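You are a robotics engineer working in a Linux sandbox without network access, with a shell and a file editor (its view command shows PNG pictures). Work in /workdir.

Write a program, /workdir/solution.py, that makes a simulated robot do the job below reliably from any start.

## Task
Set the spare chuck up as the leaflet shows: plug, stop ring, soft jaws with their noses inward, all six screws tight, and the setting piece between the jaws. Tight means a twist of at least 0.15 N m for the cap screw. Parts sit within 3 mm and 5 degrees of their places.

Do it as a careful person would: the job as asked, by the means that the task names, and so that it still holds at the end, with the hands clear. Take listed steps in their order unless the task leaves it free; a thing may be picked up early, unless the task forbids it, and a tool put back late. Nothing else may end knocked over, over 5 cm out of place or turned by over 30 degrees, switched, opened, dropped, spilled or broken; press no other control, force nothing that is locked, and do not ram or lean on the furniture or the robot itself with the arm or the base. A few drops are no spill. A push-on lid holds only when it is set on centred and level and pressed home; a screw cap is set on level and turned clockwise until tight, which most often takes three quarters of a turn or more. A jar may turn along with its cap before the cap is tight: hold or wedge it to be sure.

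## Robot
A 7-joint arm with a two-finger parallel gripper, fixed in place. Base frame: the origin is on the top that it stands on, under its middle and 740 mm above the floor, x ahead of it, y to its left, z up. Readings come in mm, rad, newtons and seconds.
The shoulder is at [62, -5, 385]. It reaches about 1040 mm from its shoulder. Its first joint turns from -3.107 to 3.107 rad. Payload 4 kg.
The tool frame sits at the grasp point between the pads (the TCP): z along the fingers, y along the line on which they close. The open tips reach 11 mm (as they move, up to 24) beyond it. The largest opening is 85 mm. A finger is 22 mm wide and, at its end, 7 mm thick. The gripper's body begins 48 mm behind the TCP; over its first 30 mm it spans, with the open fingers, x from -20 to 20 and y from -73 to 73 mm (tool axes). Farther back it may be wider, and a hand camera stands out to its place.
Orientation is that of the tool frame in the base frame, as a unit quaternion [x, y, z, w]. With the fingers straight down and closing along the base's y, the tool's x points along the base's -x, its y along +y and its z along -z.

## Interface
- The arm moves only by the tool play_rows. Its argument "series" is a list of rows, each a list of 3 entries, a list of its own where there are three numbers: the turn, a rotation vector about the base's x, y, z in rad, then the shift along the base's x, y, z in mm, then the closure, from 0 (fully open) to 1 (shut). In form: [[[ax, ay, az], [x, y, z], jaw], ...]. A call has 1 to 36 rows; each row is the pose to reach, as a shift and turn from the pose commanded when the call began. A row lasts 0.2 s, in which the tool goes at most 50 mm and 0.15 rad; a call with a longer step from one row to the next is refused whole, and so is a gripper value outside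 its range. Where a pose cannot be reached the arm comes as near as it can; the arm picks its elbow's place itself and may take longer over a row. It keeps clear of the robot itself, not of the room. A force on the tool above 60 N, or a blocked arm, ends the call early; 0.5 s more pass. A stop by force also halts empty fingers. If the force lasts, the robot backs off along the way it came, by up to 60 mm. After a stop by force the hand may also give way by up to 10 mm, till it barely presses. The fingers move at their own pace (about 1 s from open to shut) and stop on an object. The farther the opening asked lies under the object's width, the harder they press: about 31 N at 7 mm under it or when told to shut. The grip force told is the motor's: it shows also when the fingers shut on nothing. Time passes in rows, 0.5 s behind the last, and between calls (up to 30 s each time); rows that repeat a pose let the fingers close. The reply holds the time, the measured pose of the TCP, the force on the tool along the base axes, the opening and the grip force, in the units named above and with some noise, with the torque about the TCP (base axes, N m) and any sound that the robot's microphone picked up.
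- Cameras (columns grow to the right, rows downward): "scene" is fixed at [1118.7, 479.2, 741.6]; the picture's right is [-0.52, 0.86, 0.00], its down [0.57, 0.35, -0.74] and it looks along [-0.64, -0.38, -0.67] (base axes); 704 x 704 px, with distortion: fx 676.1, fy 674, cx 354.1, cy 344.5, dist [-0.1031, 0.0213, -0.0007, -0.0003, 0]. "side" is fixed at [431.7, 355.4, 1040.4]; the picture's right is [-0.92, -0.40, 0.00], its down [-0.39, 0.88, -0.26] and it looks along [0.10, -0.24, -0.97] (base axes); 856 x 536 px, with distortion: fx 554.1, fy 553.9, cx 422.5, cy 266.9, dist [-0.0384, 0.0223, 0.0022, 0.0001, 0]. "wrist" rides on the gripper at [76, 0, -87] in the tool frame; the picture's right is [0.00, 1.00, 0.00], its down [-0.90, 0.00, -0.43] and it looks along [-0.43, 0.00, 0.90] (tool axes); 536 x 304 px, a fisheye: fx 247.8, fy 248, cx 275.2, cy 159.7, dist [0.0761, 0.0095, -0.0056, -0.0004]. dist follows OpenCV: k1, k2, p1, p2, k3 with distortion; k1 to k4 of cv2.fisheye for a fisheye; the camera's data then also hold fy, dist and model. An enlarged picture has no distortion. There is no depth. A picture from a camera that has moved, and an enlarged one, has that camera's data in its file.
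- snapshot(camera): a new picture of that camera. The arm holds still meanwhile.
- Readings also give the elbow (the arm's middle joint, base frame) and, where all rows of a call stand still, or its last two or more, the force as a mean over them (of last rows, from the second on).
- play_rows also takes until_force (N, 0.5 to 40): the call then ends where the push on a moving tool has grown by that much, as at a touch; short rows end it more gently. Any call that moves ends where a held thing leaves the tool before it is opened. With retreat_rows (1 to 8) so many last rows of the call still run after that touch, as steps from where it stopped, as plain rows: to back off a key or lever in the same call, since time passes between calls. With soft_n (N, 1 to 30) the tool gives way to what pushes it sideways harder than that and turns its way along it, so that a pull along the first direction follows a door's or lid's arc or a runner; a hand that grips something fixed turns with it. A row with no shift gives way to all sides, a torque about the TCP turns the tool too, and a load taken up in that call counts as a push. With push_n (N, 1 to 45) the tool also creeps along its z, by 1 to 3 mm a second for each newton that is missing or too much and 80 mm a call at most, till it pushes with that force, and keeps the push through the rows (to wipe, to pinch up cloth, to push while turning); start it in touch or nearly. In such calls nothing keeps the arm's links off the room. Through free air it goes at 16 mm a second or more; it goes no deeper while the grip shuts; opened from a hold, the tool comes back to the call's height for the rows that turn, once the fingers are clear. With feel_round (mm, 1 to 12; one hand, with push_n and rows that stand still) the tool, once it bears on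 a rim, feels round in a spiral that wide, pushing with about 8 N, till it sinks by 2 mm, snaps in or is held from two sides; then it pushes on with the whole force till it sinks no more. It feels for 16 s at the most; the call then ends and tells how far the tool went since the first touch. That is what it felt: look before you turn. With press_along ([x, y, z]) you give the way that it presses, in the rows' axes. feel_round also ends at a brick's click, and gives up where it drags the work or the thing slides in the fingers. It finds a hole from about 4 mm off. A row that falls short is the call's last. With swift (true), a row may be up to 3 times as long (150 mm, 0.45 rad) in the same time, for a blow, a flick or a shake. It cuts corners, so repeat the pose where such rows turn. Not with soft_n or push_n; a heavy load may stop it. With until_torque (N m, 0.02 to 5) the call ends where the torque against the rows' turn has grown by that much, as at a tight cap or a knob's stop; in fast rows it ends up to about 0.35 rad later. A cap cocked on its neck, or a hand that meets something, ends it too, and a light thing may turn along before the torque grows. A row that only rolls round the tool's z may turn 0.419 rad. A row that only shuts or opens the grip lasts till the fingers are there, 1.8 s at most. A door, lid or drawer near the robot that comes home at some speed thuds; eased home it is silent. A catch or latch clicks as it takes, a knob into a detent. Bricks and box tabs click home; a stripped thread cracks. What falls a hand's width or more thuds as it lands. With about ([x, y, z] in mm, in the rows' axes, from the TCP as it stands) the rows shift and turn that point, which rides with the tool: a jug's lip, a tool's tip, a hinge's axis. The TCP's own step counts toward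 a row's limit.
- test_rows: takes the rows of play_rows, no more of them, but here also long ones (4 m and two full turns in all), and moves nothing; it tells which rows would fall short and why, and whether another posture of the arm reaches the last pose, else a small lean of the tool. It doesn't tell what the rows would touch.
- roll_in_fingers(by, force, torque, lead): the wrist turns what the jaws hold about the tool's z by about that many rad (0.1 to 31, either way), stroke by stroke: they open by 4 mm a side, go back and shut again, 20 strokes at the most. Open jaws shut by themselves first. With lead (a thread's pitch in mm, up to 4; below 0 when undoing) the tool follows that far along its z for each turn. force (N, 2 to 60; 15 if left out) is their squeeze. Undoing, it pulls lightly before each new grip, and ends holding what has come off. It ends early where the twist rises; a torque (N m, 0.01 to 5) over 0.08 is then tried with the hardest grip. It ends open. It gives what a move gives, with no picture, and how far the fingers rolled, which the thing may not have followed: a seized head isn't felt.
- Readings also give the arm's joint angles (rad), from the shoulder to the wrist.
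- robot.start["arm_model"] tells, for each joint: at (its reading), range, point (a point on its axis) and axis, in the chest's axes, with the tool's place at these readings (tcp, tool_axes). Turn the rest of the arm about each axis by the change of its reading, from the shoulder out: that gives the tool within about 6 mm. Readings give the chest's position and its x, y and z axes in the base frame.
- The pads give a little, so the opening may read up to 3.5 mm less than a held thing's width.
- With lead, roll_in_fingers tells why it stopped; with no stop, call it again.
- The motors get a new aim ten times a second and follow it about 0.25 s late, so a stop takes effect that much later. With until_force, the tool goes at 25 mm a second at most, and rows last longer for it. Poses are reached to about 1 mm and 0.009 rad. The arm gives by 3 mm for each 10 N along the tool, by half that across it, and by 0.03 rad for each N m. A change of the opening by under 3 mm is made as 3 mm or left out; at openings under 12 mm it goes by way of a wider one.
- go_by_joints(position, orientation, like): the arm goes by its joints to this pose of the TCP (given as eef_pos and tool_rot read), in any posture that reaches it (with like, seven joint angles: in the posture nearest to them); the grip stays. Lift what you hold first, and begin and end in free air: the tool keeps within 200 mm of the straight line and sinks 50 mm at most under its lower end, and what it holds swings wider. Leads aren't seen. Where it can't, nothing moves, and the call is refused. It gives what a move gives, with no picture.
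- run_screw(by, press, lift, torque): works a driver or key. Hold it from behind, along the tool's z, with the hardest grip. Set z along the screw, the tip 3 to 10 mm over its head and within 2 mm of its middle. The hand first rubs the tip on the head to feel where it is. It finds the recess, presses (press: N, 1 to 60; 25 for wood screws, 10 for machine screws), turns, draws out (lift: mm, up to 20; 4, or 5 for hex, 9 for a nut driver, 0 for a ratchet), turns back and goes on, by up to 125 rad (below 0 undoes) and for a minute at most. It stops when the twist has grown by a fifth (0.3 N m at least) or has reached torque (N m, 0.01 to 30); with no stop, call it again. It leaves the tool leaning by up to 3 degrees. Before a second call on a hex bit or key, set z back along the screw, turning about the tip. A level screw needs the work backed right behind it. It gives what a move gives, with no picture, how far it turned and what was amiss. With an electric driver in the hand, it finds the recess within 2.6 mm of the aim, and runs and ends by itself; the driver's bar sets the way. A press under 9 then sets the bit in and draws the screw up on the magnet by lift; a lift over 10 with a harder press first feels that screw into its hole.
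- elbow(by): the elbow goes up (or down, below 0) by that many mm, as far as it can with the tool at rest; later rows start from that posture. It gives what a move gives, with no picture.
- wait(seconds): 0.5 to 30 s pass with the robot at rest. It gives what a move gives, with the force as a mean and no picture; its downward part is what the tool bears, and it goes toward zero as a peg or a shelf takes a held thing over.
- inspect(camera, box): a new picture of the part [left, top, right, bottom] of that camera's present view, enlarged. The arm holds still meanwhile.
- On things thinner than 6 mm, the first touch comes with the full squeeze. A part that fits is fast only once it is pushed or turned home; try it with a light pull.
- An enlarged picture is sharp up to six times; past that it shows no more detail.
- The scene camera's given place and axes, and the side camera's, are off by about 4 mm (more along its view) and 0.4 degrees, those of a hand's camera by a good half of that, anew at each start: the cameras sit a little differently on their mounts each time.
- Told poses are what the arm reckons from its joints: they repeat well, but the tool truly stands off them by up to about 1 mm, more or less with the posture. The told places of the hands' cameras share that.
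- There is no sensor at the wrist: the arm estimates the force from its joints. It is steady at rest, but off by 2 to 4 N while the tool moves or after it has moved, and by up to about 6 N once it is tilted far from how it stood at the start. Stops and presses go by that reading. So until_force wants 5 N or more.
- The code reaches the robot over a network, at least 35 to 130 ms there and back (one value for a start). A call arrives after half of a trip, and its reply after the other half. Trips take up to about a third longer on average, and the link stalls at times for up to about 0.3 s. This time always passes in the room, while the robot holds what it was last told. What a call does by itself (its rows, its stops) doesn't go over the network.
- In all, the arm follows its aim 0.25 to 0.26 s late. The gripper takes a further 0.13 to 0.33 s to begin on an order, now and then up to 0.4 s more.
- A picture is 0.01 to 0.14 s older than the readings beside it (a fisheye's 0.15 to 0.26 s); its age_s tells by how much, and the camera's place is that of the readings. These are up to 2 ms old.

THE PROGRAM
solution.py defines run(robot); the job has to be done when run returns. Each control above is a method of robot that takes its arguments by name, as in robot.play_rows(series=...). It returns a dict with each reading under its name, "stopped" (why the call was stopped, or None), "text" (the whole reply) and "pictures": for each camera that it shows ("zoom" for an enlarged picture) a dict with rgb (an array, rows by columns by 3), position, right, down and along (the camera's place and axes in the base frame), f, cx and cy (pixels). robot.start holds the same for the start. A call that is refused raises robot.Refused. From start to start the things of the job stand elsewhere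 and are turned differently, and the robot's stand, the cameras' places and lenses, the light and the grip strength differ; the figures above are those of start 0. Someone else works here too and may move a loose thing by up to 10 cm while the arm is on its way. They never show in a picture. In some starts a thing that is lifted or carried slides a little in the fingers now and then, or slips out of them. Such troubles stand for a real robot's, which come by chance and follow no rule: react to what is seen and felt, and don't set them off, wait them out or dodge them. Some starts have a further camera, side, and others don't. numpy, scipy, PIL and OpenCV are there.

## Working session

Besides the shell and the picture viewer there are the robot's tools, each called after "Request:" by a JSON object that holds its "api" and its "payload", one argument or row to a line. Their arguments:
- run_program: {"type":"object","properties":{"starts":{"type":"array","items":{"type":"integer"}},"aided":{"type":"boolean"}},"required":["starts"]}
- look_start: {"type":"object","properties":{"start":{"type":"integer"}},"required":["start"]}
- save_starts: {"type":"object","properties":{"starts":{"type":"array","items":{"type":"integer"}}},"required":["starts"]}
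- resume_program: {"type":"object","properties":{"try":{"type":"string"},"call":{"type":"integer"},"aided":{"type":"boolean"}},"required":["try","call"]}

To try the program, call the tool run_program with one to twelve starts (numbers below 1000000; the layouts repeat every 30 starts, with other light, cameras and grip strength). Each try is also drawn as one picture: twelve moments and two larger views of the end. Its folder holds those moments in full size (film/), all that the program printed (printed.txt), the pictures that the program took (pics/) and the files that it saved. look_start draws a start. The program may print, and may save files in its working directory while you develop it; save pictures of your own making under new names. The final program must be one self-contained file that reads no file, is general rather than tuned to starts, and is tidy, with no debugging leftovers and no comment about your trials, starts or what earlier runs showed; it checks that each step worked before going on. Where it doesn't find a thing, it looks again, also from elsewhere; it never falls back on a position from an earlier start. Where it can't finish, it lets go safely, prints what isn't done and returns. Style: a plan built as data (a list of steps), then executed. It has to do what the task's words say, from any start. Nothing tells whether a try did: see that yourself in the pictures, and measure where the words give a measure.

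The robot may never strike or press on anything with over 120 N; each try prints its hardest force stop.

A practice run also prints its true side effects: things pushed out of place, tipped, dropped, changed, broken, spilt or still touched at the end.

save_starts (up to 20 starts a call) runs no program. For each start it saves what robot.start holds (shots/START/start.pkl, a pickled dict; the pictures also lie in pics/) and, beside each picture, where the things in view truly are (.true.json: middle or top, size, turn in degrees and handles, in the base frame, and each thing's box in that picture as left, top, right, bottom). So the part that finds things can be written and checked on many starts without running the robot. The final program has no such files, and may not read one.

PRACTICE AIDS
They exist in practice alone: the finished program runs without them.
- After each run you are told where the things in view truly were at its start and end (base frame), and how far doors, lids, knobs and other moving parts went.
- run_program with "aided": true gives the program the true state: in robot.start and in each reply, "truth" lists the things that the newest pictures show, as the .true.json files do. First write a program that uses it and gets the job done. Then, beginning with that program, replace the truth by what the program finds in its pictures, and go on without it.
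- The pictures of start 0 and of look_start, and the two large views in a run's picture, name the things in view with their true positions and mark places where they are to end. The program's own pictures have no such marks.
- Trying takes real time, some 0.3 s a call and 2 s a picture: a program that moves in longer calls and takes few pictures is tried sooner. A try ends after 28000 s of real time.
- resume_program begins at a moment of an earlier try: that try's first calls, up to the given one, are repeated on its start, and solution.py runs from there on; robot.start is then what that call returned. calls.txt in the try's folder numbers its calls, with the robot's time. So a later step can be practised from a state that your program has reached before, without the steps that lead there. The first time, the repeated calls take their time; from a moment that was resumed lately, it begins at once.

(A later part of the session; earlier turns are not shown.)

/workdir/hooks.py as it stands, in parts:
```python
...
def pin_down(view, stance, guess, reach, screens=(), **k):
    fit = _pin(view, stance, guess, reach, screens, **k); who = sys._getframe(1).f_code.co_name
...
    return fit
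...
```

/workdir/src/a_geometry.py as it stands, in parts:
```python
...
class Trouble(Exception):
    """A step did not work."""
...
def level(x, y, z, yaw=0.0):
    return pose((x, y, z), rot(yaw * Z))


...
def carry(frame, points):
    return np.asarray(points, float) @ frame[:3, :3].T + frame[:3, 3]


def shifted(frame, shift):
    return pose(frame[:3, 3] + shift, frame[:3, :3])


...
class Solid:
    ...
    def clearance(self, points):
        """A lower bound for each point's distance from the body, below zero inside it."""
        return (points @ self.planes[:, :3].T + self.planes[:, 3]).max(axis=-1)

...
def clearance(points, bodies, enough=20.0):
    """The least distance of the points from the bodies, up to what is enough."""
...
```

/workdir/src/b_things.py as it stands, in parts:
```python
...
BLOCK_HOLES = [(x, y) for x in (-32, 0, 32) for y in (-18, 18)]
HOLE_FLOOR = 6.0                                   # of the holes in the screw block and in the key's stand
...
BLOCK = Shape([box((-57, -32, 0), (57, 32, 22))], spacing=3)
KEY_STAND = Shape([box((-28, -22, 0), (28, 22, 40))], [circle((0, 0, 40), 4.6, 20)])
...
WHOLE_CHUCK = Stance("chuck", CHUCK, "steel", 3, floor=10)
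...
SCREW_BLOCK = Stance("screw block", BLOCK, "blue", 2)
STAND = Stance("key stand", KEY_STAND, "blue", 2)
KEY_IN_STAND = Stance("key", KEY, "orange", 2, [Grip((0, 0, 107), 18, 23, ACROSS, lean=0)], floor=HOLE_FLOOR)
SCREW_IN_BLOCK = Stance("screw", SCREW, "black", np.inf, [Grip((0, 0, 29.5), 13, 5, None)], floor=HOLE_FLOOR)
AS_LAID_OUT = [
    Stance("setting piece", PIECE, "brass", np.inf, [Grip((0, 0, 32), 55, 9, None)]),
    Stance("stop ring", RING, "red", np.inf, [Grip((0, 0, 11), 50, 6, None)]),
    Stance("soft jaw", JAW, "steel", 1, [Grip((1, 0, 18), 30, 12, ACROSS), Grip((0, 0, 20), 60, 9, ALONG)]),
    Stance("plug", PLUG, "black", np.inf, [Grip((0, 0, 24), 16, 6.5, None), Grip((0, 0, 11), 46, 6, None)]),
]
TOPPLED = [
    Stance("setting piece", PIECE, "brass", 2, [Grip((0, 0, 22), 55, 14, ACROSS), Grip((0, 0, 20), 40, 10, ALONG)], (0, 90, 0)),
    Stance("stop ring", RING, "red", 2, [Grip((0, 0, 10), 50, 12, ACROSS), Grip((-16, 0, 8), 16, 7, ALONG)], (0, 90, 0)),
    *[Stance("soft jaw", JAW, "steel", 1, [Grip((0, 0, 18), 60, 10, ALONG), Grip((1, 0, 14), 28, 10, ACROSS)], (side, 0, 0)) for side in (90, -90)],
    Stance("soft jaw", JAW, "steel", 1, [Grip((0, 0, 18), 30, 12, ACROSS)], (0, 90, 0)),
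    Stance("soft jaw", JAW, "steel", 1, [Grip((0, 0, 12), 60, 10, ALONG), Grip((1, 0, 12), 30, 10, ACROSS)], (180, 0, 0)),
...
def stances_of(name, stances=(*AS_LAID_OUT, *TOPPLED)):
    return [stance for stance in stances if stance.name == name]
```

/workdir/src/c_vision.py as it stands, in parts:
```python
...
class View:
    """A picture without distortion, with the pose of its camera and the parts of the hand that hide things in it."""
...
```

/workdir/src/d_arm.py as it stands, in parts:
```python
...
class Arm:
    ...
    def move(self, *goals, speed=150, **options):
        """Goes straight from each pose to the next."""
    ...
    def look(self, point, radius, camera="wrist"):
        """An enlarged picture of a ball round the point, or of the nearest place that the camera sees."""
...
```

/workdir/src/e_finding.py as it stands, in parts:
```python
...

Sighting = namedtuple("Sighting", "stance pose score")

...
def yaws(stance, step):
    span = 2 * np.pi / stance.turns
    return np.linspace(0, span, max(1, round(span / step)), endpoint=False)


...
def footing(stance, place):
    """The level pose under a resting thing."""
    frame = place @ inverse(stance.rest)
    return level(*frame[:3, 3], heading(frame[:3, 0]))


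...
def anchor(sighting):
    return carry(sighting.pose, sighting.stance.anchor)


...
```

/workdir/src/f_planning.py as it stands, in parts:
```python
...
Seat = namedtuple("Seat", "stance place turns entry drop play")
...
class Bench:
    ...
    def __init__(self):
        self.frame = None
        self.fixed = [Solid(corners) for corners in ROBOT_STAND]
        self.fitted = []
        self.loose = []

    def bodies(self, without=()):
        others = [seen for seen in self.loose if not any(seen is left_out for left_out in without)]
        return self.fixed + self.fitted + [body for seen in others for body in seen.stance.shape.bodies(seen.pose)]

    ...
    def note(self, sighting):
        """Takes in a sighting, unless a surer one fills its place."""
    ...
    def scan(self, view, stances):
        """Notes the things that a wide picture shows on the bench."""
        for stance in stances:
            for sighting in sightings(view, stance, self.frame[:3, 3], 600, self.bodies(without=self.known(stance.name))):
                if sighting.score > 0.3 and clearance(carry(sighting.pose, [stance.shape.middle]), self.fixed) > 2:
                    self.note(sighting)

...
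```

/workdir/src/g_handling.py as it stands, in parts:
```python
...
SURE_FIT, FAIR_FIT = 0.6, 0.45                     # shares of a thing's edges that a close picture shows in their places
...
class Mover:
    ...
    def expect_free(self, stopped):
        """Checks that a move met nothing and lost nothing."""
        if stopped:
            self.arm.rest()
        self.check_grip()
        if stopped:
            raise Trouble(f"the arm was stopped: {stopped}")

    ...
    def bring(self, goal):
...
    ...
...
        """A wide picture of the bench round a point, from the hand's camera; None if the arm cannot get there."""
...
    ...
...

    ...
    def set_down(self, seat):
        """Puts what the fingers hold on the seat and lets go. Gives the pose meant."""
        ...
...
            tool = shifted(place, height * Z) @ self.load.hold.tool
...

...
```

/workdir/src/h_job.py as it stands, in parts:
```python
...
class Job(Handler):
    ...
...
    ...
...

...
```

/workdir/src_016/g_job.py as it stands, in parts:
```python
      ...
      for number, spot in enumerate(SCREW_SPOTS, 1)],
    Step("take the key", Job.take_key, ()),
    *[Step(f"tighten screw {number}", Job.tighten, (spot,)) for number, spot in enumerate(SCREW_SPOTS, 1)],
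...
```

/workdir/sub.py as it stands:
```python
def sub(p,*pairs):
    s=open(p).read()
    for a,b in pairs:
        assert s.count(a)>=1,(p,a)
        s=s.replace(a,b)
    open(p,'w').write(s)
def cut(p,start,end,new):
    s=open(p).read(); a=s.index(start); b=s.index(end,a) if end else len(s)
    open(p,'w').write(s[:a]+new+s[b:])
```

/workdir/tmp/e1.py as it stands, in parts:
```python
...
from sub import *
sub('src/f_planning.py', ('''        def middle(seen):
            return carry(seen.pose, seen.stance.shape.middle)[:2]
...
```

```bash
        """Travels with a load, low and over bare bench as far as may be, so that it would land flat if it slipped."""
        arm, (stance, hold) = self.arm, self.load
        middle = carry(inverse(hold.tool), stance.shape.middle)
        start, end = carry(arm.aim, middle), carry(goal, middle)
        if np.linalg.norm((end - start)[:2]) > 80 and carry(self.held, stance.shape.corners)[:, 2].min() < 80:
            for place in self.bench.route(start, end, stance.half.max()):
                height = CARRYING_HEIGHT - carry(goal, self.outline())[:, 2].min()
                halt = shifted(goal, (place - end) * (1, 1, 0) + height * Z)
                if arm.linkage.posture(halt, spare=15) is not None:
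                    self.cross(halt)
        self.travel(goal)

    def overlook(self, point, distance):
        """A wide picture of the bench round a point, from the hand's camera; None if the arm cannot get there."""
        arm, bodies, options = self.arm, self.bench.bodies(), []
        for tilt, yaw in itertools.product((25, 10, 40, -5), range(0, 360, 30)):
            camera = pose(axes=hand_axes(yaw * DEG, tilt * DEG)) @ arm.mount
            tool = pose(point - distance * camera[:3, 2], camera[:3, :3]) @ inverse(arm.mount)
            joints = arm.linkage.posture(tool, spare=15)
            if joints is not None and clearance(carry(tool, hand_points(85)), bodies, 25) >= 25:
                options.append((np.abs(joints - arm.joints).max() + abs(tilt - 25) / 10, tool))
        if not options:
            return None
        self.travel(min(options, key=lambda option: option[0])[1])
        arm.grip(85)
        return arm.look(point, 0.65 * distance)


class Handler(Mover):
    """Finds, takes and sets down things."""

    def close_look(self, sighting):
        return self.arm.look(carry(sighting.pose, sighting.stance.shape.middle), sighting.stance.shape.radius + 18)

    def search(self, name, point, distance=340):
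        """Looks round a point from above and notes the thing if it is there, however it lies."""
        point = np.array([*point[:2], min(terrain(point, self.bench.bodies()), FACE)])
        view, bodies = self.overlook(point, distance), self.bench.bodies()
        if view is None:
            return
        peaks = [peak for stance in stances_of(name) for peak in edge_peaks(view, stance, point, 0.6 * distance, bodies)]
        peaks.sort(key=lambda peak: np.linalg.norm((anchor(peak) - point)[:2]) / 1500 - peak.score)
        seen = []
        for peak in peaks:
            if len(seen) < 6 and all(np.linalg.norm((anchor(peak) - anchor(other))[:2]) > 20 for other, _ in seen):
                seen.append((peak, self.close_look(peak)))
                found = level_fit(seen[-1][1], peak, bodies, 9)
                if found.score > SURE_FIT:
                    self.bench.note(found._replace(score=1 + found.score))
                    return
        for peak, view in seen[:3]:
            found = leaning_fit(view, peak, bodies)
            if found.score > FAIR_FIT:
                self.bench.note(found._replace(score=1 + found.score))
                return

    def lookouts(self, name):
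        """Looks for a thing all over the bench, one picture at a time."""
        arm, bench = self.arm, self.bench
        self.travel(self.home)
        for camera in arm.corrections:
            bench.scan(arm.snapshot(camera), stances_of(name))
            yield True
        for x, y in ((0, 0), (170, 120), (-170, 120), (-200, -80), (200, -80), (0, 170), (0, -150), (360, 80), (360, -120), (-340, 30)):
            self.search(name, carry(bench.frame, (x, y, 0)))
            yield True

    def candidates(self, name):
        """Sightings of the thing, for as long as more can be found; one that has gone astray is sought first."""
        further = self.lookouts(name)
        while True:
            if self.astray is not None:
                point, self.astray = self.astray, None
                self.search(name, point, 280)
            if self.bench.known(name):
                yield self.bench.known(name)[0]
            elif not next(further, False):
                return

    def examine(self, sighting):
        """A close look at a sighting, which is corrected, or dropped if the thing is not there."""
        stance, view = sighting.stance, self.close_look(sighting)
        self.bench.forget(sighting)
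        bodies, fallen = self.bench.bodies(), sighting.score > 1 or stance in TOPPLED
        fit = pin_down(view, stance, footing(stance, sighting.pose), min(stance.half.min() + 1, 14), bodies)
        found = Sighting(stance, fit.pose, fit.quality)
        if fallen:
            fit = refine(view, stance.shape, sighting.pose, ANYHOW, screens=bodies, reaches=(4, 4, 2.0, 1.2, 0.7, 0.5))
            if fit.quality > found.score + 0.1:
                found = Sighting(stance, fit.pose, fit.quality)
            if found.score < SURE_FIT:
                found = max(found, level_fit(view, sighting, bodies, 12), leaning_fit(view, sighting, bodies), key=lambda seen: seen.score)
        if found.score < FAIR_FIT:
            self.astray = anchor(sighting)
            return None
        found = found._replace(score=found.score + fallen)
        self.bench.note(found)
        return found

    def plan_hold(self, sighting, seat):
        """A hold on the thing and the most direct target that it serves, or None."""
        arm, bodies, stance = self.arm, self.bench.bodies(without=[sighting]), sighting.stance
        for target in self.bench.targets(sighting, seat, arm.linkage):
            for place in variants(stance.shape, sighting.pose, 2 if stance.quarters and stance.turns == 2 else 1):
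                hold = choose_hold(arm.linkage, sighting._replace(pose=place), target, bodies, arm.aim)
                if hold:
                    return place, hold, target
        return None

    def approach(self, sighting, seat):
        """Brings the open hand over a thing. Gives its exact sighting, a hold and the target served, or None."""
        arm = self.arm
        for looks in range(5):
            plan = self.plan_hold(sighting, seat)
            if plan is None:
                break
            place, hold, target = plan
            stand_off = backed(place @ hold.tool, STAND_OFF)
            distance, angle = gap(arm.aim, stand_off)
            if looks and distance < 20 * looks and angle < 20 * DEG:
                self.bench.forget(sighting)
                return sighting._replace(pose=place), hold, target
            self.travel(stand_off)
            arm.grip(hold.opening)
            sighting = self.examine(sighting)
            if sighting is None:
                return None
        self.bench.forget(sighting)
        return None

    def take(self, sighting, hold):
        arm, stance = self.arm, sighting.stance
        tool = sighting.pose @ hold.tool
        if abs(arm.opening - hold.opening) > 3:
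            arm.grip(hold.opening)
        if gap(arm.aim, backed(tool, STAND_OFF))[1] > 3 * DEG:
            self.expect_free(arm.move(backed(tool, STAND_OFF)))
        touched = arm.feel_to(backed(tool, 32), tool)
        if not touched:
            arm.grip(0)
        if touched or not -3.5 < arm.opening - hold.width < 2:
            arm.grip(hold.opening)
            arm.move(backed(tool, STAND_OFF))
            self.astray = anchor(sighting)
            raise Trouble(f"the fingers did not get hold of the {stance.name}")
        self.load = Load(stance, hold._replace(tool=hold.tool @ pose((inverse(tool) @ arm.tool)[:3, 3] * (1, 0, 1))))
        lowest = carry(sighting.pose, stance.shape.corners)[:, 2].min()
        self.expect_free(arm.move(shifted(tool, np.clip(CARRYING_HEIGHT - lowest, 25, 40) * Z), speed=75))

    def fetch(self, name, seat):
        """Gets a thing of that name into the fingers, held so that it can be put on the seat."""
        if self.load and best_variant(self.arm.linkage, seat, self.load.hold, self.bench.bodies()) is not None:
            return seat
        if self.load:
            self.put_aside()
        for sighting in itertools.islice(self.candidates(name), 12):
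            found = self.approach(sighting, seat)
            if found:
                sighting, hold, target = found
                self.take(sighting, hold)
                if target.place is seat.place:
                    return target
                self.bench.note(Sighting(target.stance, self.set_down(target), 2.0))
        raise Trouble(f"no {name} was found that the hand can take")

    def put_aside(self):
        """Sets what the fingers hold down on a free spot."""
        linkage, (stance, hold) = self.arm.linkage, self.load
        for spot, other in itertools.product(self.bench.free_spots(Sighting(stance, self.held, 0), linkage), stances_of(stance.name)):
            target = Seat(other, level(*spot) @ other.rest, 24, 6, 6, 8)
            if best_variant(linkage, target, hold, self.bench.bodies()) is not None:
                self.bench.note(Sighting(other, self.set_down(target), 2.0))
                return

    def check_hold(self):
        """Measures how the thing lies in the fingers."""
        arm, (stance, hold) = self.arm, self.load
        view = arm.look(carry(self.held, stance.shape.middle), stance.shape.radius + 12)
        self.check_grip()
        fit = fit_in_fingers(view, stance.shape, self.held, arm.tool)
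        distance, angle = gap(fit.pose, self.held)
        if fit.quality > FAIR_FIT:
            self.correct_hold(between(hold.tool, inverse(fit.pose) @ arm.tool, 0.5 if distance < 1.6 and angle < 2.5 * DEG else 1))

    def set_down(self, seat):
        """Puts what the fingers hold on the seat and lets go. Gives the pose meant."""
        arm, (stance, hold) = self.arm, self.load
        place = best_variant(arm.linkage, seat, hold, self.bench.bodies())
        if place is None:
            raise Trouble(f"the {stance.name} is not held so that it can be set down")

        def over(height, offset=np.zeros(3)):
            tool = shifted(place, height * Z) @ self.load.hold.tool
            return shifted(tool, rot((heading(tool[:3, 1]) - np.pi / 2) * Z) @ offset)

        self.bring(over(seat.entry + 13))
        with contextlib.suppress(Slip):
            for offset in OFFSETS:
                if stance is not KEY_IN_STAND:
                    self.check_hold()
                self.expect_free(arm.move(over(seat.entry + 13, offset), over(seat.entry + 4, offset), speed=40, rests=1))
                arm.feel_to(over(seat.drop or -2.5, offset), force=8, speed=15)
                self.check_grip()
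                if (self.held - place)[2, 3] < seat.drop + seat.play:
                    break
                self.expect_free(arm.move(over(seat.entry + 13, offset), rests=1))
            else:
                raise Trouble(f"the {stance.name} does not go into its place")
        self.load = self.astray = None
        arm.grip(hold.width + 7)
        self.expect_free(arm.move(shifted(arm.aim, STAND_OFF * Z), rests=1))
        return place

    def confirm(self, seat, place):
        """Checks that a thing that was set down sits in its place; if it does not, it counts as loose again."""
        arm, shape, bodies = self.arm, seat.stance.shape, self.bench.bodies()
        for lift in (0, 25):
            if lift:
                self.expect_free(arm.move(shifted(arm.aim, lift * Z)))
                arm.grip(85)
            view = self.close_look(Sighting(seat.stance, place, 1))
            guesses = [place, *best_guesses(view, shape, [place], grid(X, Y, 5, 0.7), 1.0, [*view.screens, *bodies])]
            fit = best_fit(refine(view, shape, guess, NEARLY_LEVEL, screens=bodies) for guess in guesses)
            if fit.quality > FAIR_FIT and gap(fit.pose, place)[0] < seat.play and angle_between(fit.pose[:3, 2], Z) < 3 * DEG:
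                self.bench.fitted += shape.bodies(place)
                return
        self.bench.note(Sighting(seat.stance, place, 2.0))
        raise Trouble(f"the {seat.stance.name} does not sit in its place")
E
cat > src/h_job.py <<'E'


# ---------------------------------------------------------------- the job

HEAD_LOOSE, HEAD_TIGHT = 111.3, 105.7              # heights of a screw's head, dropped in and tight
SOCKET, PITCH = 4.4, 1.25
STROKE = 246.5 * DEG                               # four flats of the socket and the key's play in it
PHASES = np.array([0, 10, 20, 30, -10, -20]) * DEG
NUDGES = 0.9 * np.array([X, Y, -X, -Y])
TIGHTENING_TORQUE = 0.4


class Job(Handler):
    """The steps of the plan."""

    def __init__(self, robot):
        super().__init__(robot)
        self.chuck = self.key_seat = None
        self.key_sighted = False
        self.floors = {}                           # the heights of the sockets' floors, as last felt

    def wide_views(self):
        """Pictures of the whole bench: those of the start, then new ones with the hand in other places."""
        arm = self.arm
        for camera in arm.corrections:
            yield arm.view(arm.cameras[camera], camera)
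        for turn in (0.4, -0.4):
            self.travel(level(0, 0, 60, turn) @ self.home)
            for camera in arm.corrections:
                yield arm.snapshot(camera)

    def spot(self, stance, centre, reach):
        """The pose of a fixture, from the first wide picture that shows it well."""
        for view in self.wide_views():
            seen = sightings(view, stance, centre, reach, self.bench.fixed)
            if seen and seen[0].score > 0.25:
                return seen[0].pose
        raise Trouble(f"the {stance.name} is not in sight")

    def measure_chuck(self):
        """Finds the chuck and the leaflet, then measures the chuck and the hand's camera from four sides."""
        arm, bench = self.arm, self.bench
        bench.fixed = bench.fixed[:len(ROBOT_STAND)]
        middle = self.spot(CHUCK_BODY, np.zeros(3), 1000)[:3, 3] * (1, 1, 0)
        views = list(itertools.islice(self.wide_views(), len(arm.corrections)))
        leaflet = best_fit(find_leaflet(view, middle) for view in views).pose
        plate = pin_down(views[0], BASE_PLATE, level(*middle), 8, bench.fixed).pose
        if leaflet is None:
            raise Trouble("the leaflet is not in sight")
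        front = max((*plate[:3, :2].T, *-plate[:3, :2].T), key=lambda way: way @ (middle - leaflet[:3, 3]))
        bench.frame = level(*middle, heading(front) - np.pi / 2)
        bench.fixed += [LEAFLET.at(leaflet), WALL.at(bench.frame)]

        outward, views, places = heading(middle - arm.linkage.shoulder), [], []
        for bearing in sorted((-60, -140, -220, -300), reverse=arm.joints[6] > 0):
            self.travel(pose(middle + 175 * Z, hand_axes(outward + bearing * DEG)))
            views.append(arm.look(middle + 75 * Z, 100))
            guess = footing(WHOLE_CHUCK, places[0]) if places else level(*middle)
            places.append(pin_down(views[-1], WHOLE_CHUCK, guess, 12 if places else 22, turning=not places).pose)
            middle = places[0][:3, 3] * (1, 1, 0)
        self.chuck, mount, quality = calibrate(views, places, arm.mount)
        if quality < 0.5:
            raise Trouble("the chuck could not be measured")
        arm.mount, bench.frame[:2, 3] = mount, self.chuck[:2, 3]
        bench.fixed += CHUCK.bodies(self.chuck) + PLATE.bodies(bench.frame)[:1]

    def find_parts(self):
        """Sets the fixed cameras right by the chuck and notes where the parts are."""
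        arm, bench, middle = self.arm, self.bench, self.bench.frame[:3, 3]
        for camera in arm.corrections:
            fit = pin_down(View(arm.cameras[camera]), WHOLE_CHUCK, footing(WHOLE_CHUCK, self.chuck), 18, turning=False)
            arm.corrections[camera] = (self.chuck - fit.pose)[:3, 3] * (fit.quality > FAIR_FIT)
        block, stand = self.spot(SCREW_BLOCK, middle, 600), self.spot(STAND, middle, 600)
        bench.fixed += BLOCK.bodies(block) + KEY_STAND.bodies(stand)
        self.key_seat = Seat(KEY_IN_STAND, stand @ KEY_IN_STAND.rest, 2, 34, 0, 17)
        bench.note(Sighting(KEY_IN_STAND, self.key_seat.place, 0.5))
        for x, y in BLOCK_HOLES:
            bench.note(Sighting(SCREW_IN_BLOCK, block @ level(x, y, HOLE_FLOOR), 0.5))
        bench.scan(next(self.wide_views()), AS_LAID_OUT)

    def fit_part(self, seat):
        seat = self.fetch(seat.stance.name, seat._replace(place=self.chuck @ seat.place))
        self.confirm(seat, self.set_down(seat))

    def key_at(self, tip, yaw):
        """The tool's pose that holds the key upright with its tip there."""
        return level(*tip, yaw) @ self.load.hold.tool

    def take_key(self):
        """Gets the key into the fingers from its stand, unless it is there, and makes sure where its tip is."""
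        while not self.load or self.load.stance is not KEY_IN_STAND:
            self.key_sighted = False
            seat = self.fetch("key", self.key_seat._replace(turns=24))
            if self.load.stance is not KEY_IN_STAND:
                self.bench.note(Sighting(KEY_IN_STAND, self.set_down(seat), 2.0))
        if not self.key_sighted:
            self.sight_key()
            self.key_sighted = True

    def pick_key(self):
        """Measures the key's stand, to which the key is to go back as it stood, and takes the key."""
        if not self.load and self.key_seat.turns > 1:
            arm, key = self.arm, self.bench.known("key")[0]
            place, hold, _ = self.plan_hold(key, self.key_seat)
            self.travel(backed(place @ hold.tool, STAND_OFF + 20))
            fit = pin_down(arm.look(carry(place, 20 * Z), 55), STAND, footing(KEY_IN_STAND, place), 10, KEY.bodies(place), turning=False)
            if fit.quality < FAIR_FIT:
                raise Trouble("the key's stand could not be measured")
            self.key_seat = self.key_seat._replace(place=fit.pose @ KEY_IN_STAND.rest, turns=1)
            self.bench.note(key._replace(pose=self.key_seat.place, score=0.9))
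        self.take_key()

    def sight_key(self):
        """Measures how the key lies in the fingers: from the side, half a turn apart, so that the camera's errors cancel."""
        arm, here, bodies = self.arm, self.held[:3, 3], self.bench.bodies()
        eye = camera_pose(arm.cameras["scene"])[:3, 3]

        def poses(tip, aside):
            yaw = heading(eye - tip) + np.pi / 2 + aside * DEG
            return sorted((self.key_at(tip, yaw + half) for half in (0, np.pi)), key=lambda tool: gap(tool, arm.aim)[1])

        for tip in (np.array([*here[:2], terrain(circle(here, 20)[0], bodies).max() + 18]), carry(self.chuck, 135 * Z)):
            aside = cheapest((0, 25, -25), lambda aside: abs(aside) / 6, lambda aside: sum(strain(arm.linkage, tool) for tool in poses(tip, aside)))
            measured = []
            for tool in poses(tip, aside) if aside is not None else ():
                self.travel(tool)
                view = arm.look(carry(self.held, 55 * Z), 75, "scene")
                view.screens = hand_screens(arm.opening, arm.tool)
                fit = fit_in_fingers(view, KEY, self.held, arm.tool)
                if fit.quality > 0.35:
                    measured.append(inverse(fit.pose) @ arm.tool)
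            if len(measured) == 2:
                self.correct_hold(between(*measured, 0.5))
                return
        raise Trouble("the key cannot be made out in the fingers")

    def lower_key(self, point, yaw, hover, depth):
        """Lowers the key's tip from over a point until it touches; gives how far over the point that was."""
        arm = self.arm
        lifted = shifted(arm.aim, max(point[2] + hover - self.held[2, 3], 0) * Z)
        self.expect_free(arm.move(lifted, lifted, self.key_at(point + hover * Z, yaw), rests=1))
        touched = arm.feel_to(self.key_at(point - depth * Z, yaw), force=6, speed=15)
        self.check_grip()
        if not touched:
            raise Trouble("the key's tip meets nothing")
        return self.held[2, 3] - point[2]

    def touch_off(self, ledge, yaw):
        """Measures how far the key stands out of the fingers, by a touch on a jaw."""
        self.correct_hold(level(0, 0, self.lower_key(ledge, yaw, 22, 12)) @ self.load.hold.tool)

    def tap(self, floor, yaw):
        """Lowers the key into a socket with its floor there; gives how far over that the tip was stopped."""
        return self.lower_key(floor, yaw, max(floor[2] + SOCKET, JAW_TOP) + 3 - floor[2], 5)

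    def engage(self, floor, yaw, ledge, in_step):
        """Taps until the key sinks into the socket; gives the place of its tip and its yaw there."""
        height = self.tap(floor, yaw) if in_step else np.inf
        if height < 1.7:
            return floor + height * Z, yaw
        for phases in (PHASES, PHASES + 5 * DEG) * 2:
            self.touch_off(ledge, yaw)
            self.expect_free(self.arm.move(shifted(self.arm.aim, 9 * Z)))
            heights = []
            for nudge, phase in [*((0, phase) for phase in phases), *((nudge, 0) for nudge in NUDGES)]:
                heights.append(self.tap(floor + nudge, yaw + phase))
                if heights[-1] < 1.7:
                    return floor + nudge + heights[-1] * Z, yaw + phase
                if heights[-1] > SOCKET + 1.6:
                    break
            else:
                floor = floor + 0.7 * NUDGES[np.argmin(heights[-len(NUDGES):])]
        raise Trouble("the key does not find the socket")

    def regrip_key(self, floor, yaw):
        """Takes a fresh grip on a key that has slid down in the fingers, while it stands in the socket."""
        arm, hold = self.arm, self.load.hold
        slid = hold.tool[2, 3] - holds(KEY_IN_STAND)[0].tool[2, 3]
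        if slid > 5:
            start = arm.tool
            arm.grip(hold.width + 4)
            arm.move(shifted(self.key_at(floor, yaw), -slid * Z), speed=50, rests=1)
            arm.grip(0)
            self.correct_hold(level(0, 0, (arm.tool - start)[2, 3]) @ hold.tool)
            self.check_grip()

    def tighten(self, spot, ledge):
        """Turns a screw in, stroke by stroke, until the twist rises with its head down on the jaw."""
        self.take_key()
        self.key_sighted = False
        arm, ledge, in_step = self.arm, carry(self.chuck, ledge), False
        floor = carry(self.chuck, (*spot, self.floors.get(spot, HEAD_LOOSE - SOCKET)))
        yaw = heading(floor - arm.linkage.shoulder) + np.pi - heading(-self.load.hold.tool[:3, 0]) + 100 * DEG
        self.bring(self.key_at(ledge + 22 * Z, yaw))
        for _ in range(14):
            floor, yaw = self.engage(floor, yaw, ledge, in_step)
            self.regrip_key(floor, yaw)
            turns = np.linspace(0, STROKE, 31)[1:]
            stopped = arm.play([self.key_at(floor - PITCH * turn / (2 * np.pi) * Z, yaw - turn) for turn in turns], until_torque=TIGHTENING_TORQUE)
            self.check_grip()
            turn = (yaw - heading(self.held[:3, 0]) + 0.5) % (2 * np.pi) - 0.5 if stopped else STROKE
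            floor[2] = self.floors[spot] = floor[2] - PITCH * turn / (2 * np.pi)
            if stopped and floor[2] < HEAD_TIGHT - SOCKET + 1.2:
                self.expect_free(arm.move(shifted(arm.aim, 28 * Z), speed=60))
                self.key_sighted = True
                return
            lifted = shifted(arm.aim, (SOCKET + 3) * Z)
            back = [self.key_at(floor + (SOCKET + 3) * Z, yaw - left) for left in np.arange(0, turn, turns[0])[::-1]]
            self.expect_free(arm.play([lifted] * 2 + back))
            in_step = not stopped
        raise Trouble("the screw does not get tight")

    def return_key(self):
        self.take_key()
        self.key_sighted = False
        fits = best_variant(self.arm.linkage, self.key_seat, self.load.hold, self.bench.bodies()) is not None
        seat = self.key_seat if fits else self.key_seat._replace(turns=2)
        self.confirm(seat, self.set_down(seat))

    def withdraw(self):
        self.expect_free(self.arm.move(self.raised(self.arm.aim, 200)))

    def give_up(self):
        """Puts down what the fingers hold and takes the hand clear."""
        with contextlib.suppress(Trouble):
            if self.load and self.load.stance is KEY_IN_STAND:
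                self.set_down(self.key_seat._replace(turns=2))
        with contextlib.suppress(Trouble):
            if self.load:
                self.put_aside()
        with contextlib.suppress(Trouble):
            self.withdraw()


PIECE_UP, RING_UP, JAW_UP, PLUG_UP = AS_LAID_OUT
JAW_PLACES = [level(0, 0, 0, third) @ level(JAW_RADIUS, 0, MASTER_TOP) for third in THIRDS]
SCREW_SPOTS = [(tuple(carry(place, (x, 0, 0))[:2]), carry(place, (np.mean(JAW_HOLES), 0, JAW_TOP - MASTER_TOP)))
               for place in JAW_PLACES for x in JAW_HOLES]

Step = namedtuple("Step", "what action arguments", defaults=[()])
PLAN = [
    Step("find and measure the chuck", Job.measure_chuck),
    Step("find the parts", Job.find_parts),
    Step("put the plug in the bore", Job.fit_part, [Seat(PLUG_UP, level(0, 0, 54), 24, 16, 0, 2.5)]),
    Step("put the stop ring on the plug", Job.fit_part, [Seat(RING_UP, level(0, 0, FACE), 24, 14, 5, 2.5)]),
    *[Step(f"set soft jaw {number}, nose inward", Job.fit_part, [Seat(JAW_UP, place, 1, 3, 0, 1.7)])
      for number, place in enumerate(JAW_PLACES, 1)],
    *[Step(f"put in screw {number}", Job.fit_part, [Seat(SCREW_IN_BLOCK, level(*spot, HEAD_LOOSE - 33), 24, 29, 7, 3)])
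      for number, (spot, _) in enumerate(SCREW_SPOTS, 1)],
    Step("take the key", Job.pick_key),
    *[Step(f"tighten screw {number}", Job.tighten, spots) for number, spots in enumerate(SCREW_SPOTS, 1)],
    Step("put the key back in its stand", Job.return_key),
    Step("put the setting piece between the jaws", Job.fit_part, [Seat(PIECE_UP, level(0, 0, 86), 24, 21, 0, 2.5)]),
    Step("take the hand clear", Job.withdraw),
]
TRIES = 5


def run(robot):
    job = Job(robot)
    for index, step in enumerate(PLAN):
        for _ in range(TRIES):
            try:
                step.action(job, *step.arguments)
                break
            except Trouble as trouble:
                print(f"Trying to {step.what}: {trouble}.")
        else:
            job.give_up()
            print("Not done:", "; ".join(left.what for left in PLAN[index:]))
            return
    print("The chuck is set up.")
E
python3 - <<'E'
import sys; sys.path.insert(0,'/workdir')
from sub import *
sub('/workdir/src/a_geometry.py',('import functools','import contextlib\nimport functools'))
sub('/workdir/src/c_vision.py',('ANYHOW =','NEARLY_LEVEL = np.array([3, 3, 2, 0.03, 0.03, 0.05])\nANYHOW ='))
E
cat > hooks.py <<'E'

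# dev run hooks
_calls = [0]; _fits = []; _job = [None]; _print = print
_log = open('log.txt', 'w', buffering=1)
def log(*a): _print(*a, file=_log)
def print(*a): log(*a); _print(' '.join(a)[:110])
_call = Arm.call
def call(self, control, aim, **a):
    r = _call(self, control, aim, **a); g = self.reading; _calls[0] += 1
    extra = [l[:60] for l in g['text'].split('\n') if any(w in l.lower() for w in ('sound', 'hear', 'thud', 'click', 'crack'))]
    log('    #%d t%.1f %s%s %s e%s F%s Mz%.2f w%.1f q3,7%s %s %s' % (_calls[0], g['time_s'], control[:4], len(a.get('series', ())) or '', hand(self.tool), (self.tool - aim)[:3, 3].round(1), g['force'], g['moment'][2], g['grip_width'], self.joints[[2, 6]].round(1), (r or '')[:70], extra or ''))
    return r
Arm.call = call
_view = Arm.view
def view(self, picture, camera):
    _calls[0] += picture is not self.cameras[camera]; v = _view(self, picture, camera); v.n = _calls[0]; return v
Arm.view = view
_named = {k: v for k, v in list(globals().items()) if isinstance(v, (Shape, Stance))}
_named.update({'%s%d' % (k, i): s for k in ('TOPPLED',) for i, s in enumerate(globals()[k])})
_ids = {id(v): k for k, v in _named.items()}
_classes = {k: v for k, v in list(globals().items()) if isinstance(v, type) and v.__module__ == __name__}
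class _P(pickle.Pickler):
    def persistent_id(self, o):
        if type(o).__name__ == 'Robot': return 'robot'
        if isinstance(o, type) and _classes.get(o.__name__) is o: return 'class ' + o.__name__
        return _ids.get(id(o))
def record(tag, v, **k):
    a = _job[0].arm
    if hasattr(v, 'n'): _fits.append(dict(tag=tag, jpg=cv2.imencode('.png', v.rgb)[1], pose=v.pose, focal=v.focal, centre=v.centre, tool=a.tool, opening=a.opening, n=v.n, **k))
def keep(tag, v, sh, guess, fit, screens, note=''):
    n = show('%s_%s' % (tag, SHAPES.get(id(sh))), v, sh, fit[0], screens); a = _job[0].arm
    R = a.tool[:3, :3] if tag in ('check_hold', 'sight_key') else np.eye(3)
    log('  o%03d %s %s q%.2f at %s d%s dr%s %s' % (n, tag, SHAPES.get(id(sh)), fit[1], brief(fit[0]), R.T @ (carry(fit[0], sh.middle) - carry(guess, sh.middle)), np.degrees(R.T @ rotvec(fit[0][:3, :3] @ guess[:3, :3].T)).round(1), note))
    record(tag, v, shape=SHAPES.get(id(sh)), guess=guess, fit=tuple(fit), bodies=[b.corners.astype(np.float32) for b in screens])
_refine = refine
def refine(view, shape, guess, *a, **k):
    fit = _refine(view, shape, guess, *a, **k); f = sys._getframe(1); who = f.f_code.co_name
    if who == 'examine': keep('examine6', view, shape, guess, fit, k.get('screens', ()))
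    return fit
_bf = best_fit
def best_fit(fits):
    fit = _bf(fits); f = sys._getframe(1)
    if f.f_code.co_name == 'confirm': L = f.f_locals; keep('confirm', L['view'], L['shape'], L['place'], fit, L['bodies'], 'gap %.1f' % gap(fit.pose, L['place'])[0])
    return fit
_pin = pin_down
def pin_down(view, stance, guess, reach, screens=(), **k):
    fit = _pin(view, stance, guess, reach, screens, **k); who = sys._getframe(1).f_code.co_name
    if who != 'sightings': keep(who, view, stance.shape, guess @ stance.rest, fit, screens)
    return fit
def _wrapfit(fn):
    def f(view, s, bodies, *a):
        t = time.process_time(); r = fn(view, s, bodies, *a)
        keep(fn.__name__, view, s.stance.shape, s.pose, (r.pose, r.score), bodies, '%s<-%s %.2f cpu%.1f' % (_ids[id(r.stance)], _ids[id(s.stance)], s.score, time.process_time() - t)); _fits[-1]['stance'] = _ids[id(s.stance)]; return r
    return f
level_fit, leaning_fit = _wrapfit(level_fit), _wrapfit(leaning_fit)
_ep = edge_peaks
def edge_peaks(view, stance, centre, reach, bodies):
    t = time.process_time(); r = _ep(view, stance, centre, reach, bodies)
    log('  peaks', _ids[id(stance)], 'cpu%.1f' % (time.process_time() - t), ['%s %.2f' % (anchor(p).round(), p.score) for p in sorted(r, key=lambda p: -p.score)[:4]])
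    if stance is stances_of(stance.name)[0]:
        _count[0] += 1; cv2.imwrite('o%03d_overlook.jpg' % _count[0], view.rgb[..., ::-1]); record('overlook', view, shape=stance.name, point=centre, reach=reach, bodies=[b.corners.astype(np.float32) for b in bodies])
    return r
_fif = fit_in_fingers
def fit_in_fingers(view, shape, expected, tool):
    fit = _fif(view, shape, expected, tool); keep(sys._getframe(1).f_code.co_name, view, shape, expected, fit, ()); return fit
_cal = calibrate
def calibrate(*a):
    r = _cal(*a); log('  chuck', brief(r[0]), 'mount', brief(r[1]), 'q%.2f' % r[2]); return r
_scan = Bench.scan
def scan(self, view, stances, *a):
    t = time.process_time(); _scan(self, view, stances, *a)
    log('  scan %.1fs' % (time.process_time() - t), ['%s %s %.2f' % (_ids[id(s.stance)], s.pose[:2, 3].round(), s.score) for s in self.loose if s.stance is not SCREW_IN_BLOCK])
Bench.scan = scan
_ph = Handler.plan_hold
def plan_hold(self, s, seat):
    t = time.process_time(); r = _ph(self, s, seat)
    log('  plan', _ids[id(s.stance)], r and ('w%.0f %s -> %s %s drop%d' % (r[1].width, hand(r[0] @ r[1].tool), _ids[id(r[2].stance)], r[2].place[:3, 3].round(), r[2].drop)), 'cpu%.1f' % (time.process_time() - t)); return r
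Handler.plan_hold = plan_hold
_lk = Job.lower_key
def lower_key(self, point, yaw, hover, depth):
    d = _lk(self, point, yaw, hover, depth); log('  %s %s yaw %.0f height %.1f' % ('touch_off' if hover == 22 else 'tap', point, np.degrees(yaw), d)); return d
Job.lower_key = lower_key
_swing = Arm.swing_to; _rng = [None]; _drop = [None]
def swing_to(self, goal, joints, *a):
    job = _job[0]
    if _drop[0] is not None and job.load:
        length = gap(self.aim, goal)[0]
        if length > _drop[0]:
            q = self.joints + (joints - self.joints) * _drop[0] / length; _drop[0] = None
            _swing(self, self.linkage.forward(q), q); log('  DEV DROP at', job.held[:3, 3].round()); self.grip(job.load.hold.width + 8); self.grip(0); return 'dev drop'
        _drop[0] -= length
    return _swing(self, goal, joints, *a)
Arm.swing_to = swing_to
_take = Handler.take
def take(self, s, hold):
    _take(self, s, hold); name = s.stance.name; D = globals().get('DROPS', {})
    if _rng[0] is None: _rng[0] = np.random.default_rng(int(self.arm.cameras['scene']['rgb'].sum()) + globals().get('SEED', 0))
    _drop[0] = _rng[0].uniform(0, 330) if s.score < 1 and _rng[0].random() < D.get(name, 0) else None
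Handler.take = take
def logged(step):
    def action(job, *a):
        _job[0] = job; log('== %s  (call %d, t %.0f, wall %.0f)' % (step.what, _calls[0], job.arm.reading['time_s'], time.time() - _t0))
        with open('state%03d.pkl' % _calls[0], 'wb') as f: _P(f).dump((step.what, job))
        step.action(job, *a)
    return step._replace(action=action)
_t0 = time.time()
if 'SKIP' in globals(): PLAN = [s for s in PLAN if not any(w in s.what for w in SKIP)]
PLAN = [logged(s) for s in PLAN]
_run = run
def run(robot):
    global PLAN, Job
    if 'RESUME' in globals():
        class U(pickle.Unpickler):
            def persistent_load(self, k): return robot if k == 'robot' else _classes[k[6:]] if k.startswith('class ') else _named[k]
        what, job = U(open('/workdir/runs/%s/state%03d.pkl' % RESUME, 'rb')).load(); _calls[0] = RESUME[1]
        PLAN = PLAN[[s.what for s in PLAN].index(what):]; Job = lambda robot: job
    try: _run(robot)
    finally: pickle.dump(_fits, open('fits.pkl', 'wb')); log('wall', time.time() - _t0, 'cpu', time.process_time())
E
./build.sh dev; cat tmp/p.py | head -30
```

```text
1844 solution.py
exec(open('/workdir/lib.py').read())
exec(open('/workdir/hooks.py').read().split('_calls')[0])
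names={'t-handle hex key':'key','bore plug':'plug','cap screw':'screw'}
SE={}
for step in PLAN:
    if step.action is Job.fit_part: SE.setdefault(step.arguments[0],[]).append(step.arguments[1])
for s in [int(a) for a in sys.argv[1:]] or STARTS:
    st,T=load(s); v=View(st['pictures']['scene']); K=Linkage(st); b=Bench()
    c=sightings(v,CHUCK_BODY,np.zeros(3),1000)[0]; mid=c.pose[:3,3]*(1,1,0)
    f=pin_down(v,WHOLE_CHUCK,level(*mid),6); C=f.pose
    pl=pin_down(v,BASE_PLATE,level(*mid),3)
    l=find_leaflet(v,mid); b.fixed+=[LEAFLET.at(l.pose)]+CHUCK.bodies(C)+PLATE.bodies(pl.pose)[:1]
    key=sightings(v,STANCES[0],mid,600,b.fixed)
    out='%d chuck q%.2f yaw %.0f plate q%.2f %.0f key %s|'%(s,f.quality,np.degrees(heading(C[:3,0]))%120,pl.quality,np.degrees(heading(pl.pose[:3,0]))%90,[float(round(k.score,2)) for k in key[:2]])
    for t in T:
        n=names.get(t['name'],t['name']); S=[x for x in STANCES if x.name==n]
        if not S: continue
        S=S[0]
        if n=='screw' and t['tilt']<30: S=SCREW_IN_BLOCK
        b.loose.append(Sighting(S,level(*t['centre'][:2],0,t['yaw']*DEG)@S.rest,1))
    t0=time.time()
    for seen in list(b.loose):
        n=seen.stance.name
        seats=[Seat(KEY,seen.pose,2,34,0)] if n=='key' else [x._replace(place=C@x.place) for x in SE[n][:1]]
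        fitted=[]
        if n in('screw','setting piece'): fitted=[x for P in JAW_PLACES for x in JAW.bodies(C@P)]
        b.fitted=fitted
        h=choose_hold(K,seen,seats[0],b.bodies(without=[seen]),pose((500,0,200),FINGERS_DOWN))
        if h is None: out+=' %s NONE'%n
        else:
```

```bash
cd /workdir && python3 - <<'E'
from sub import *
sub('src/e_finding.py',
('''Sighting = namedtuple("Sighting", "stance pose score")''','''# A score over 1 comes from a close look. A thing that has `fallen` may lie in any way.
Sighting = namedtuple("Sighting", "stance pose score fallen", defaults=[False])'''),
('''    return np.linspace(0, span, max(1, round(span / step)), endpoint=False)''','''    count = max(1, round(span / step))
    return (np.arange(count) - count // 2) * span / count'''))
sub('src/f_planning.py',
('''        self.loose = []

''','''        self.loose = []
        self.in_holes = []                         # the screws and the key, as they stand in their holders

'''))
sub('src/g_handling.py',
('''        peaks = [peak for stance in stances_of(name)''','''        for hole in self.bench.in_holes:
            if hole.stance.name == name and np.linalg.norm((anchor(hole) - point)[:2]) < 90 and clearance(anchor(hole)[None], bodies) > 0:
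                fit = pin_down(self.close_look(hole), hole.stance, footing(hole.stance, hole.pose), 5, bodies)
                if fit.quality > FAIR_FIT:
                    self.bench.note(Sighting(hole.stance, fit.pose, 1 + fit.quality))
                    return
        peaks = [peak for stance in stances_of(name)'''),
('found._replace(score=1 + found.score))','found._replace(score=1 + found.score, fallen=True))'),
('sighting.score > 1 or stance in TOPPLED','sighting.fallen or stance in TOPPLED'),
('found._replace(score=found.score + fallen)','found._replace(score=1 + found.score, fallen=fallen)'),
('self.set_down(target), 2.0))','self.set_down(target), 2, True))'),
('Sighting(seat.stance, place, 2.0))','Sighting(seat.stance, place, 2, True))'),
('''        self.bring(over(seat.entry + 13))
        with contextlib.suppress(Slip):
''','''        try:
            self.bring(over(seat.entry + 13))
'''),
('''does not go into its place")
''','''does not go into its place")
        except Slip:
            if np.linalg.norm((self.astray - carry(place, stance.anchor))[:2]) > 15:
                raise
'''))
cut('src/h_job.py','    def find_parts','    def fit_part','''    def measure_holder(self, stance):
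        """The pose of the screw block or of the key's stand, from a close look."""
        rough = self.spot(stance, self.bench.frame[:3, 3], 600)
        self.overlook(rough[:3, 3] + 20 * Z, 280)
        fit = pin_down(self.close_look(Sighting(stance, rough, 1)), stance, rough, 12)
        if fit.quality < 0.35:
            raise Trouble(f"the {stance.name} could not be measured")
        return fit.pose

    def find_parts(self):
        """Sets the fixed cameras right by the chuck and notes where the parts are."""
        arm, bench = self.arm, self.bench
        for camera in arm.corrections:
            fit = pin_down(View(arm.cameras[camera]), WHOLE_CHUCK, footing(WHOLE_CHUCK, self.chuck), 18, turning=False)
            arm.corrections[camera] = (self.chuck - fit.pose)[:3, 3] * (fit.quality > FAIR_FIT)
        block, stand = self.measure_holder(SCREW_BLOCK), self.measure_holder(STAND)
        self.key_seat = Seat(KEY_IN_STAND, stand @ KEY_IN_STAND.rest, 1, 34, 0, 17)
        bench.fixed += BLOCK.bodies(block) + KEY_STAND.bodies(stand)
        bench.in_holes = [Sighting(SCREW_IN_BLOCK, block @ level(x, y, HOLE_FLOOR), 0.9) for x, y in BLOCK_HOLES]
        bench.in_holes.append(Sighting(KEY_IN_STAND, self.key_seat.place, 0.9))
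        bench.loose = list(bench.in_holes)
        bench.scan(next(self.wide_views()), AS_LAID_OUT)

''')
cut('src/h_job.py','    def pick_key','    def sight_key','')
sub('src/h_job.py',('Job.pick_key','Job.take_key'),('self.set_down(seat), 2.0))','self.set_down(seat), 2, True))'),
('''            self.expect_free(self.arm.move(shifted(self.arm.aim, 9 * Z)))
''',''))
sub('hooks.py',('s.score < 1 and','not s.fallen and'))
E
./build.sh dev "SKIP=('tighten','key')"; wc -l src/*
```

```text
1851 solution.py
  236 src/a_geometry.py
  122 src/b_things.py
  154 src/c_vision.py
  229 src/d_arm.py
  198 src/e_finding.py
  179 src/f_planning.py
  330 src/g_handling.py
  267 src/h_job.py
   17 src/x_dev.py
 1732 total
```

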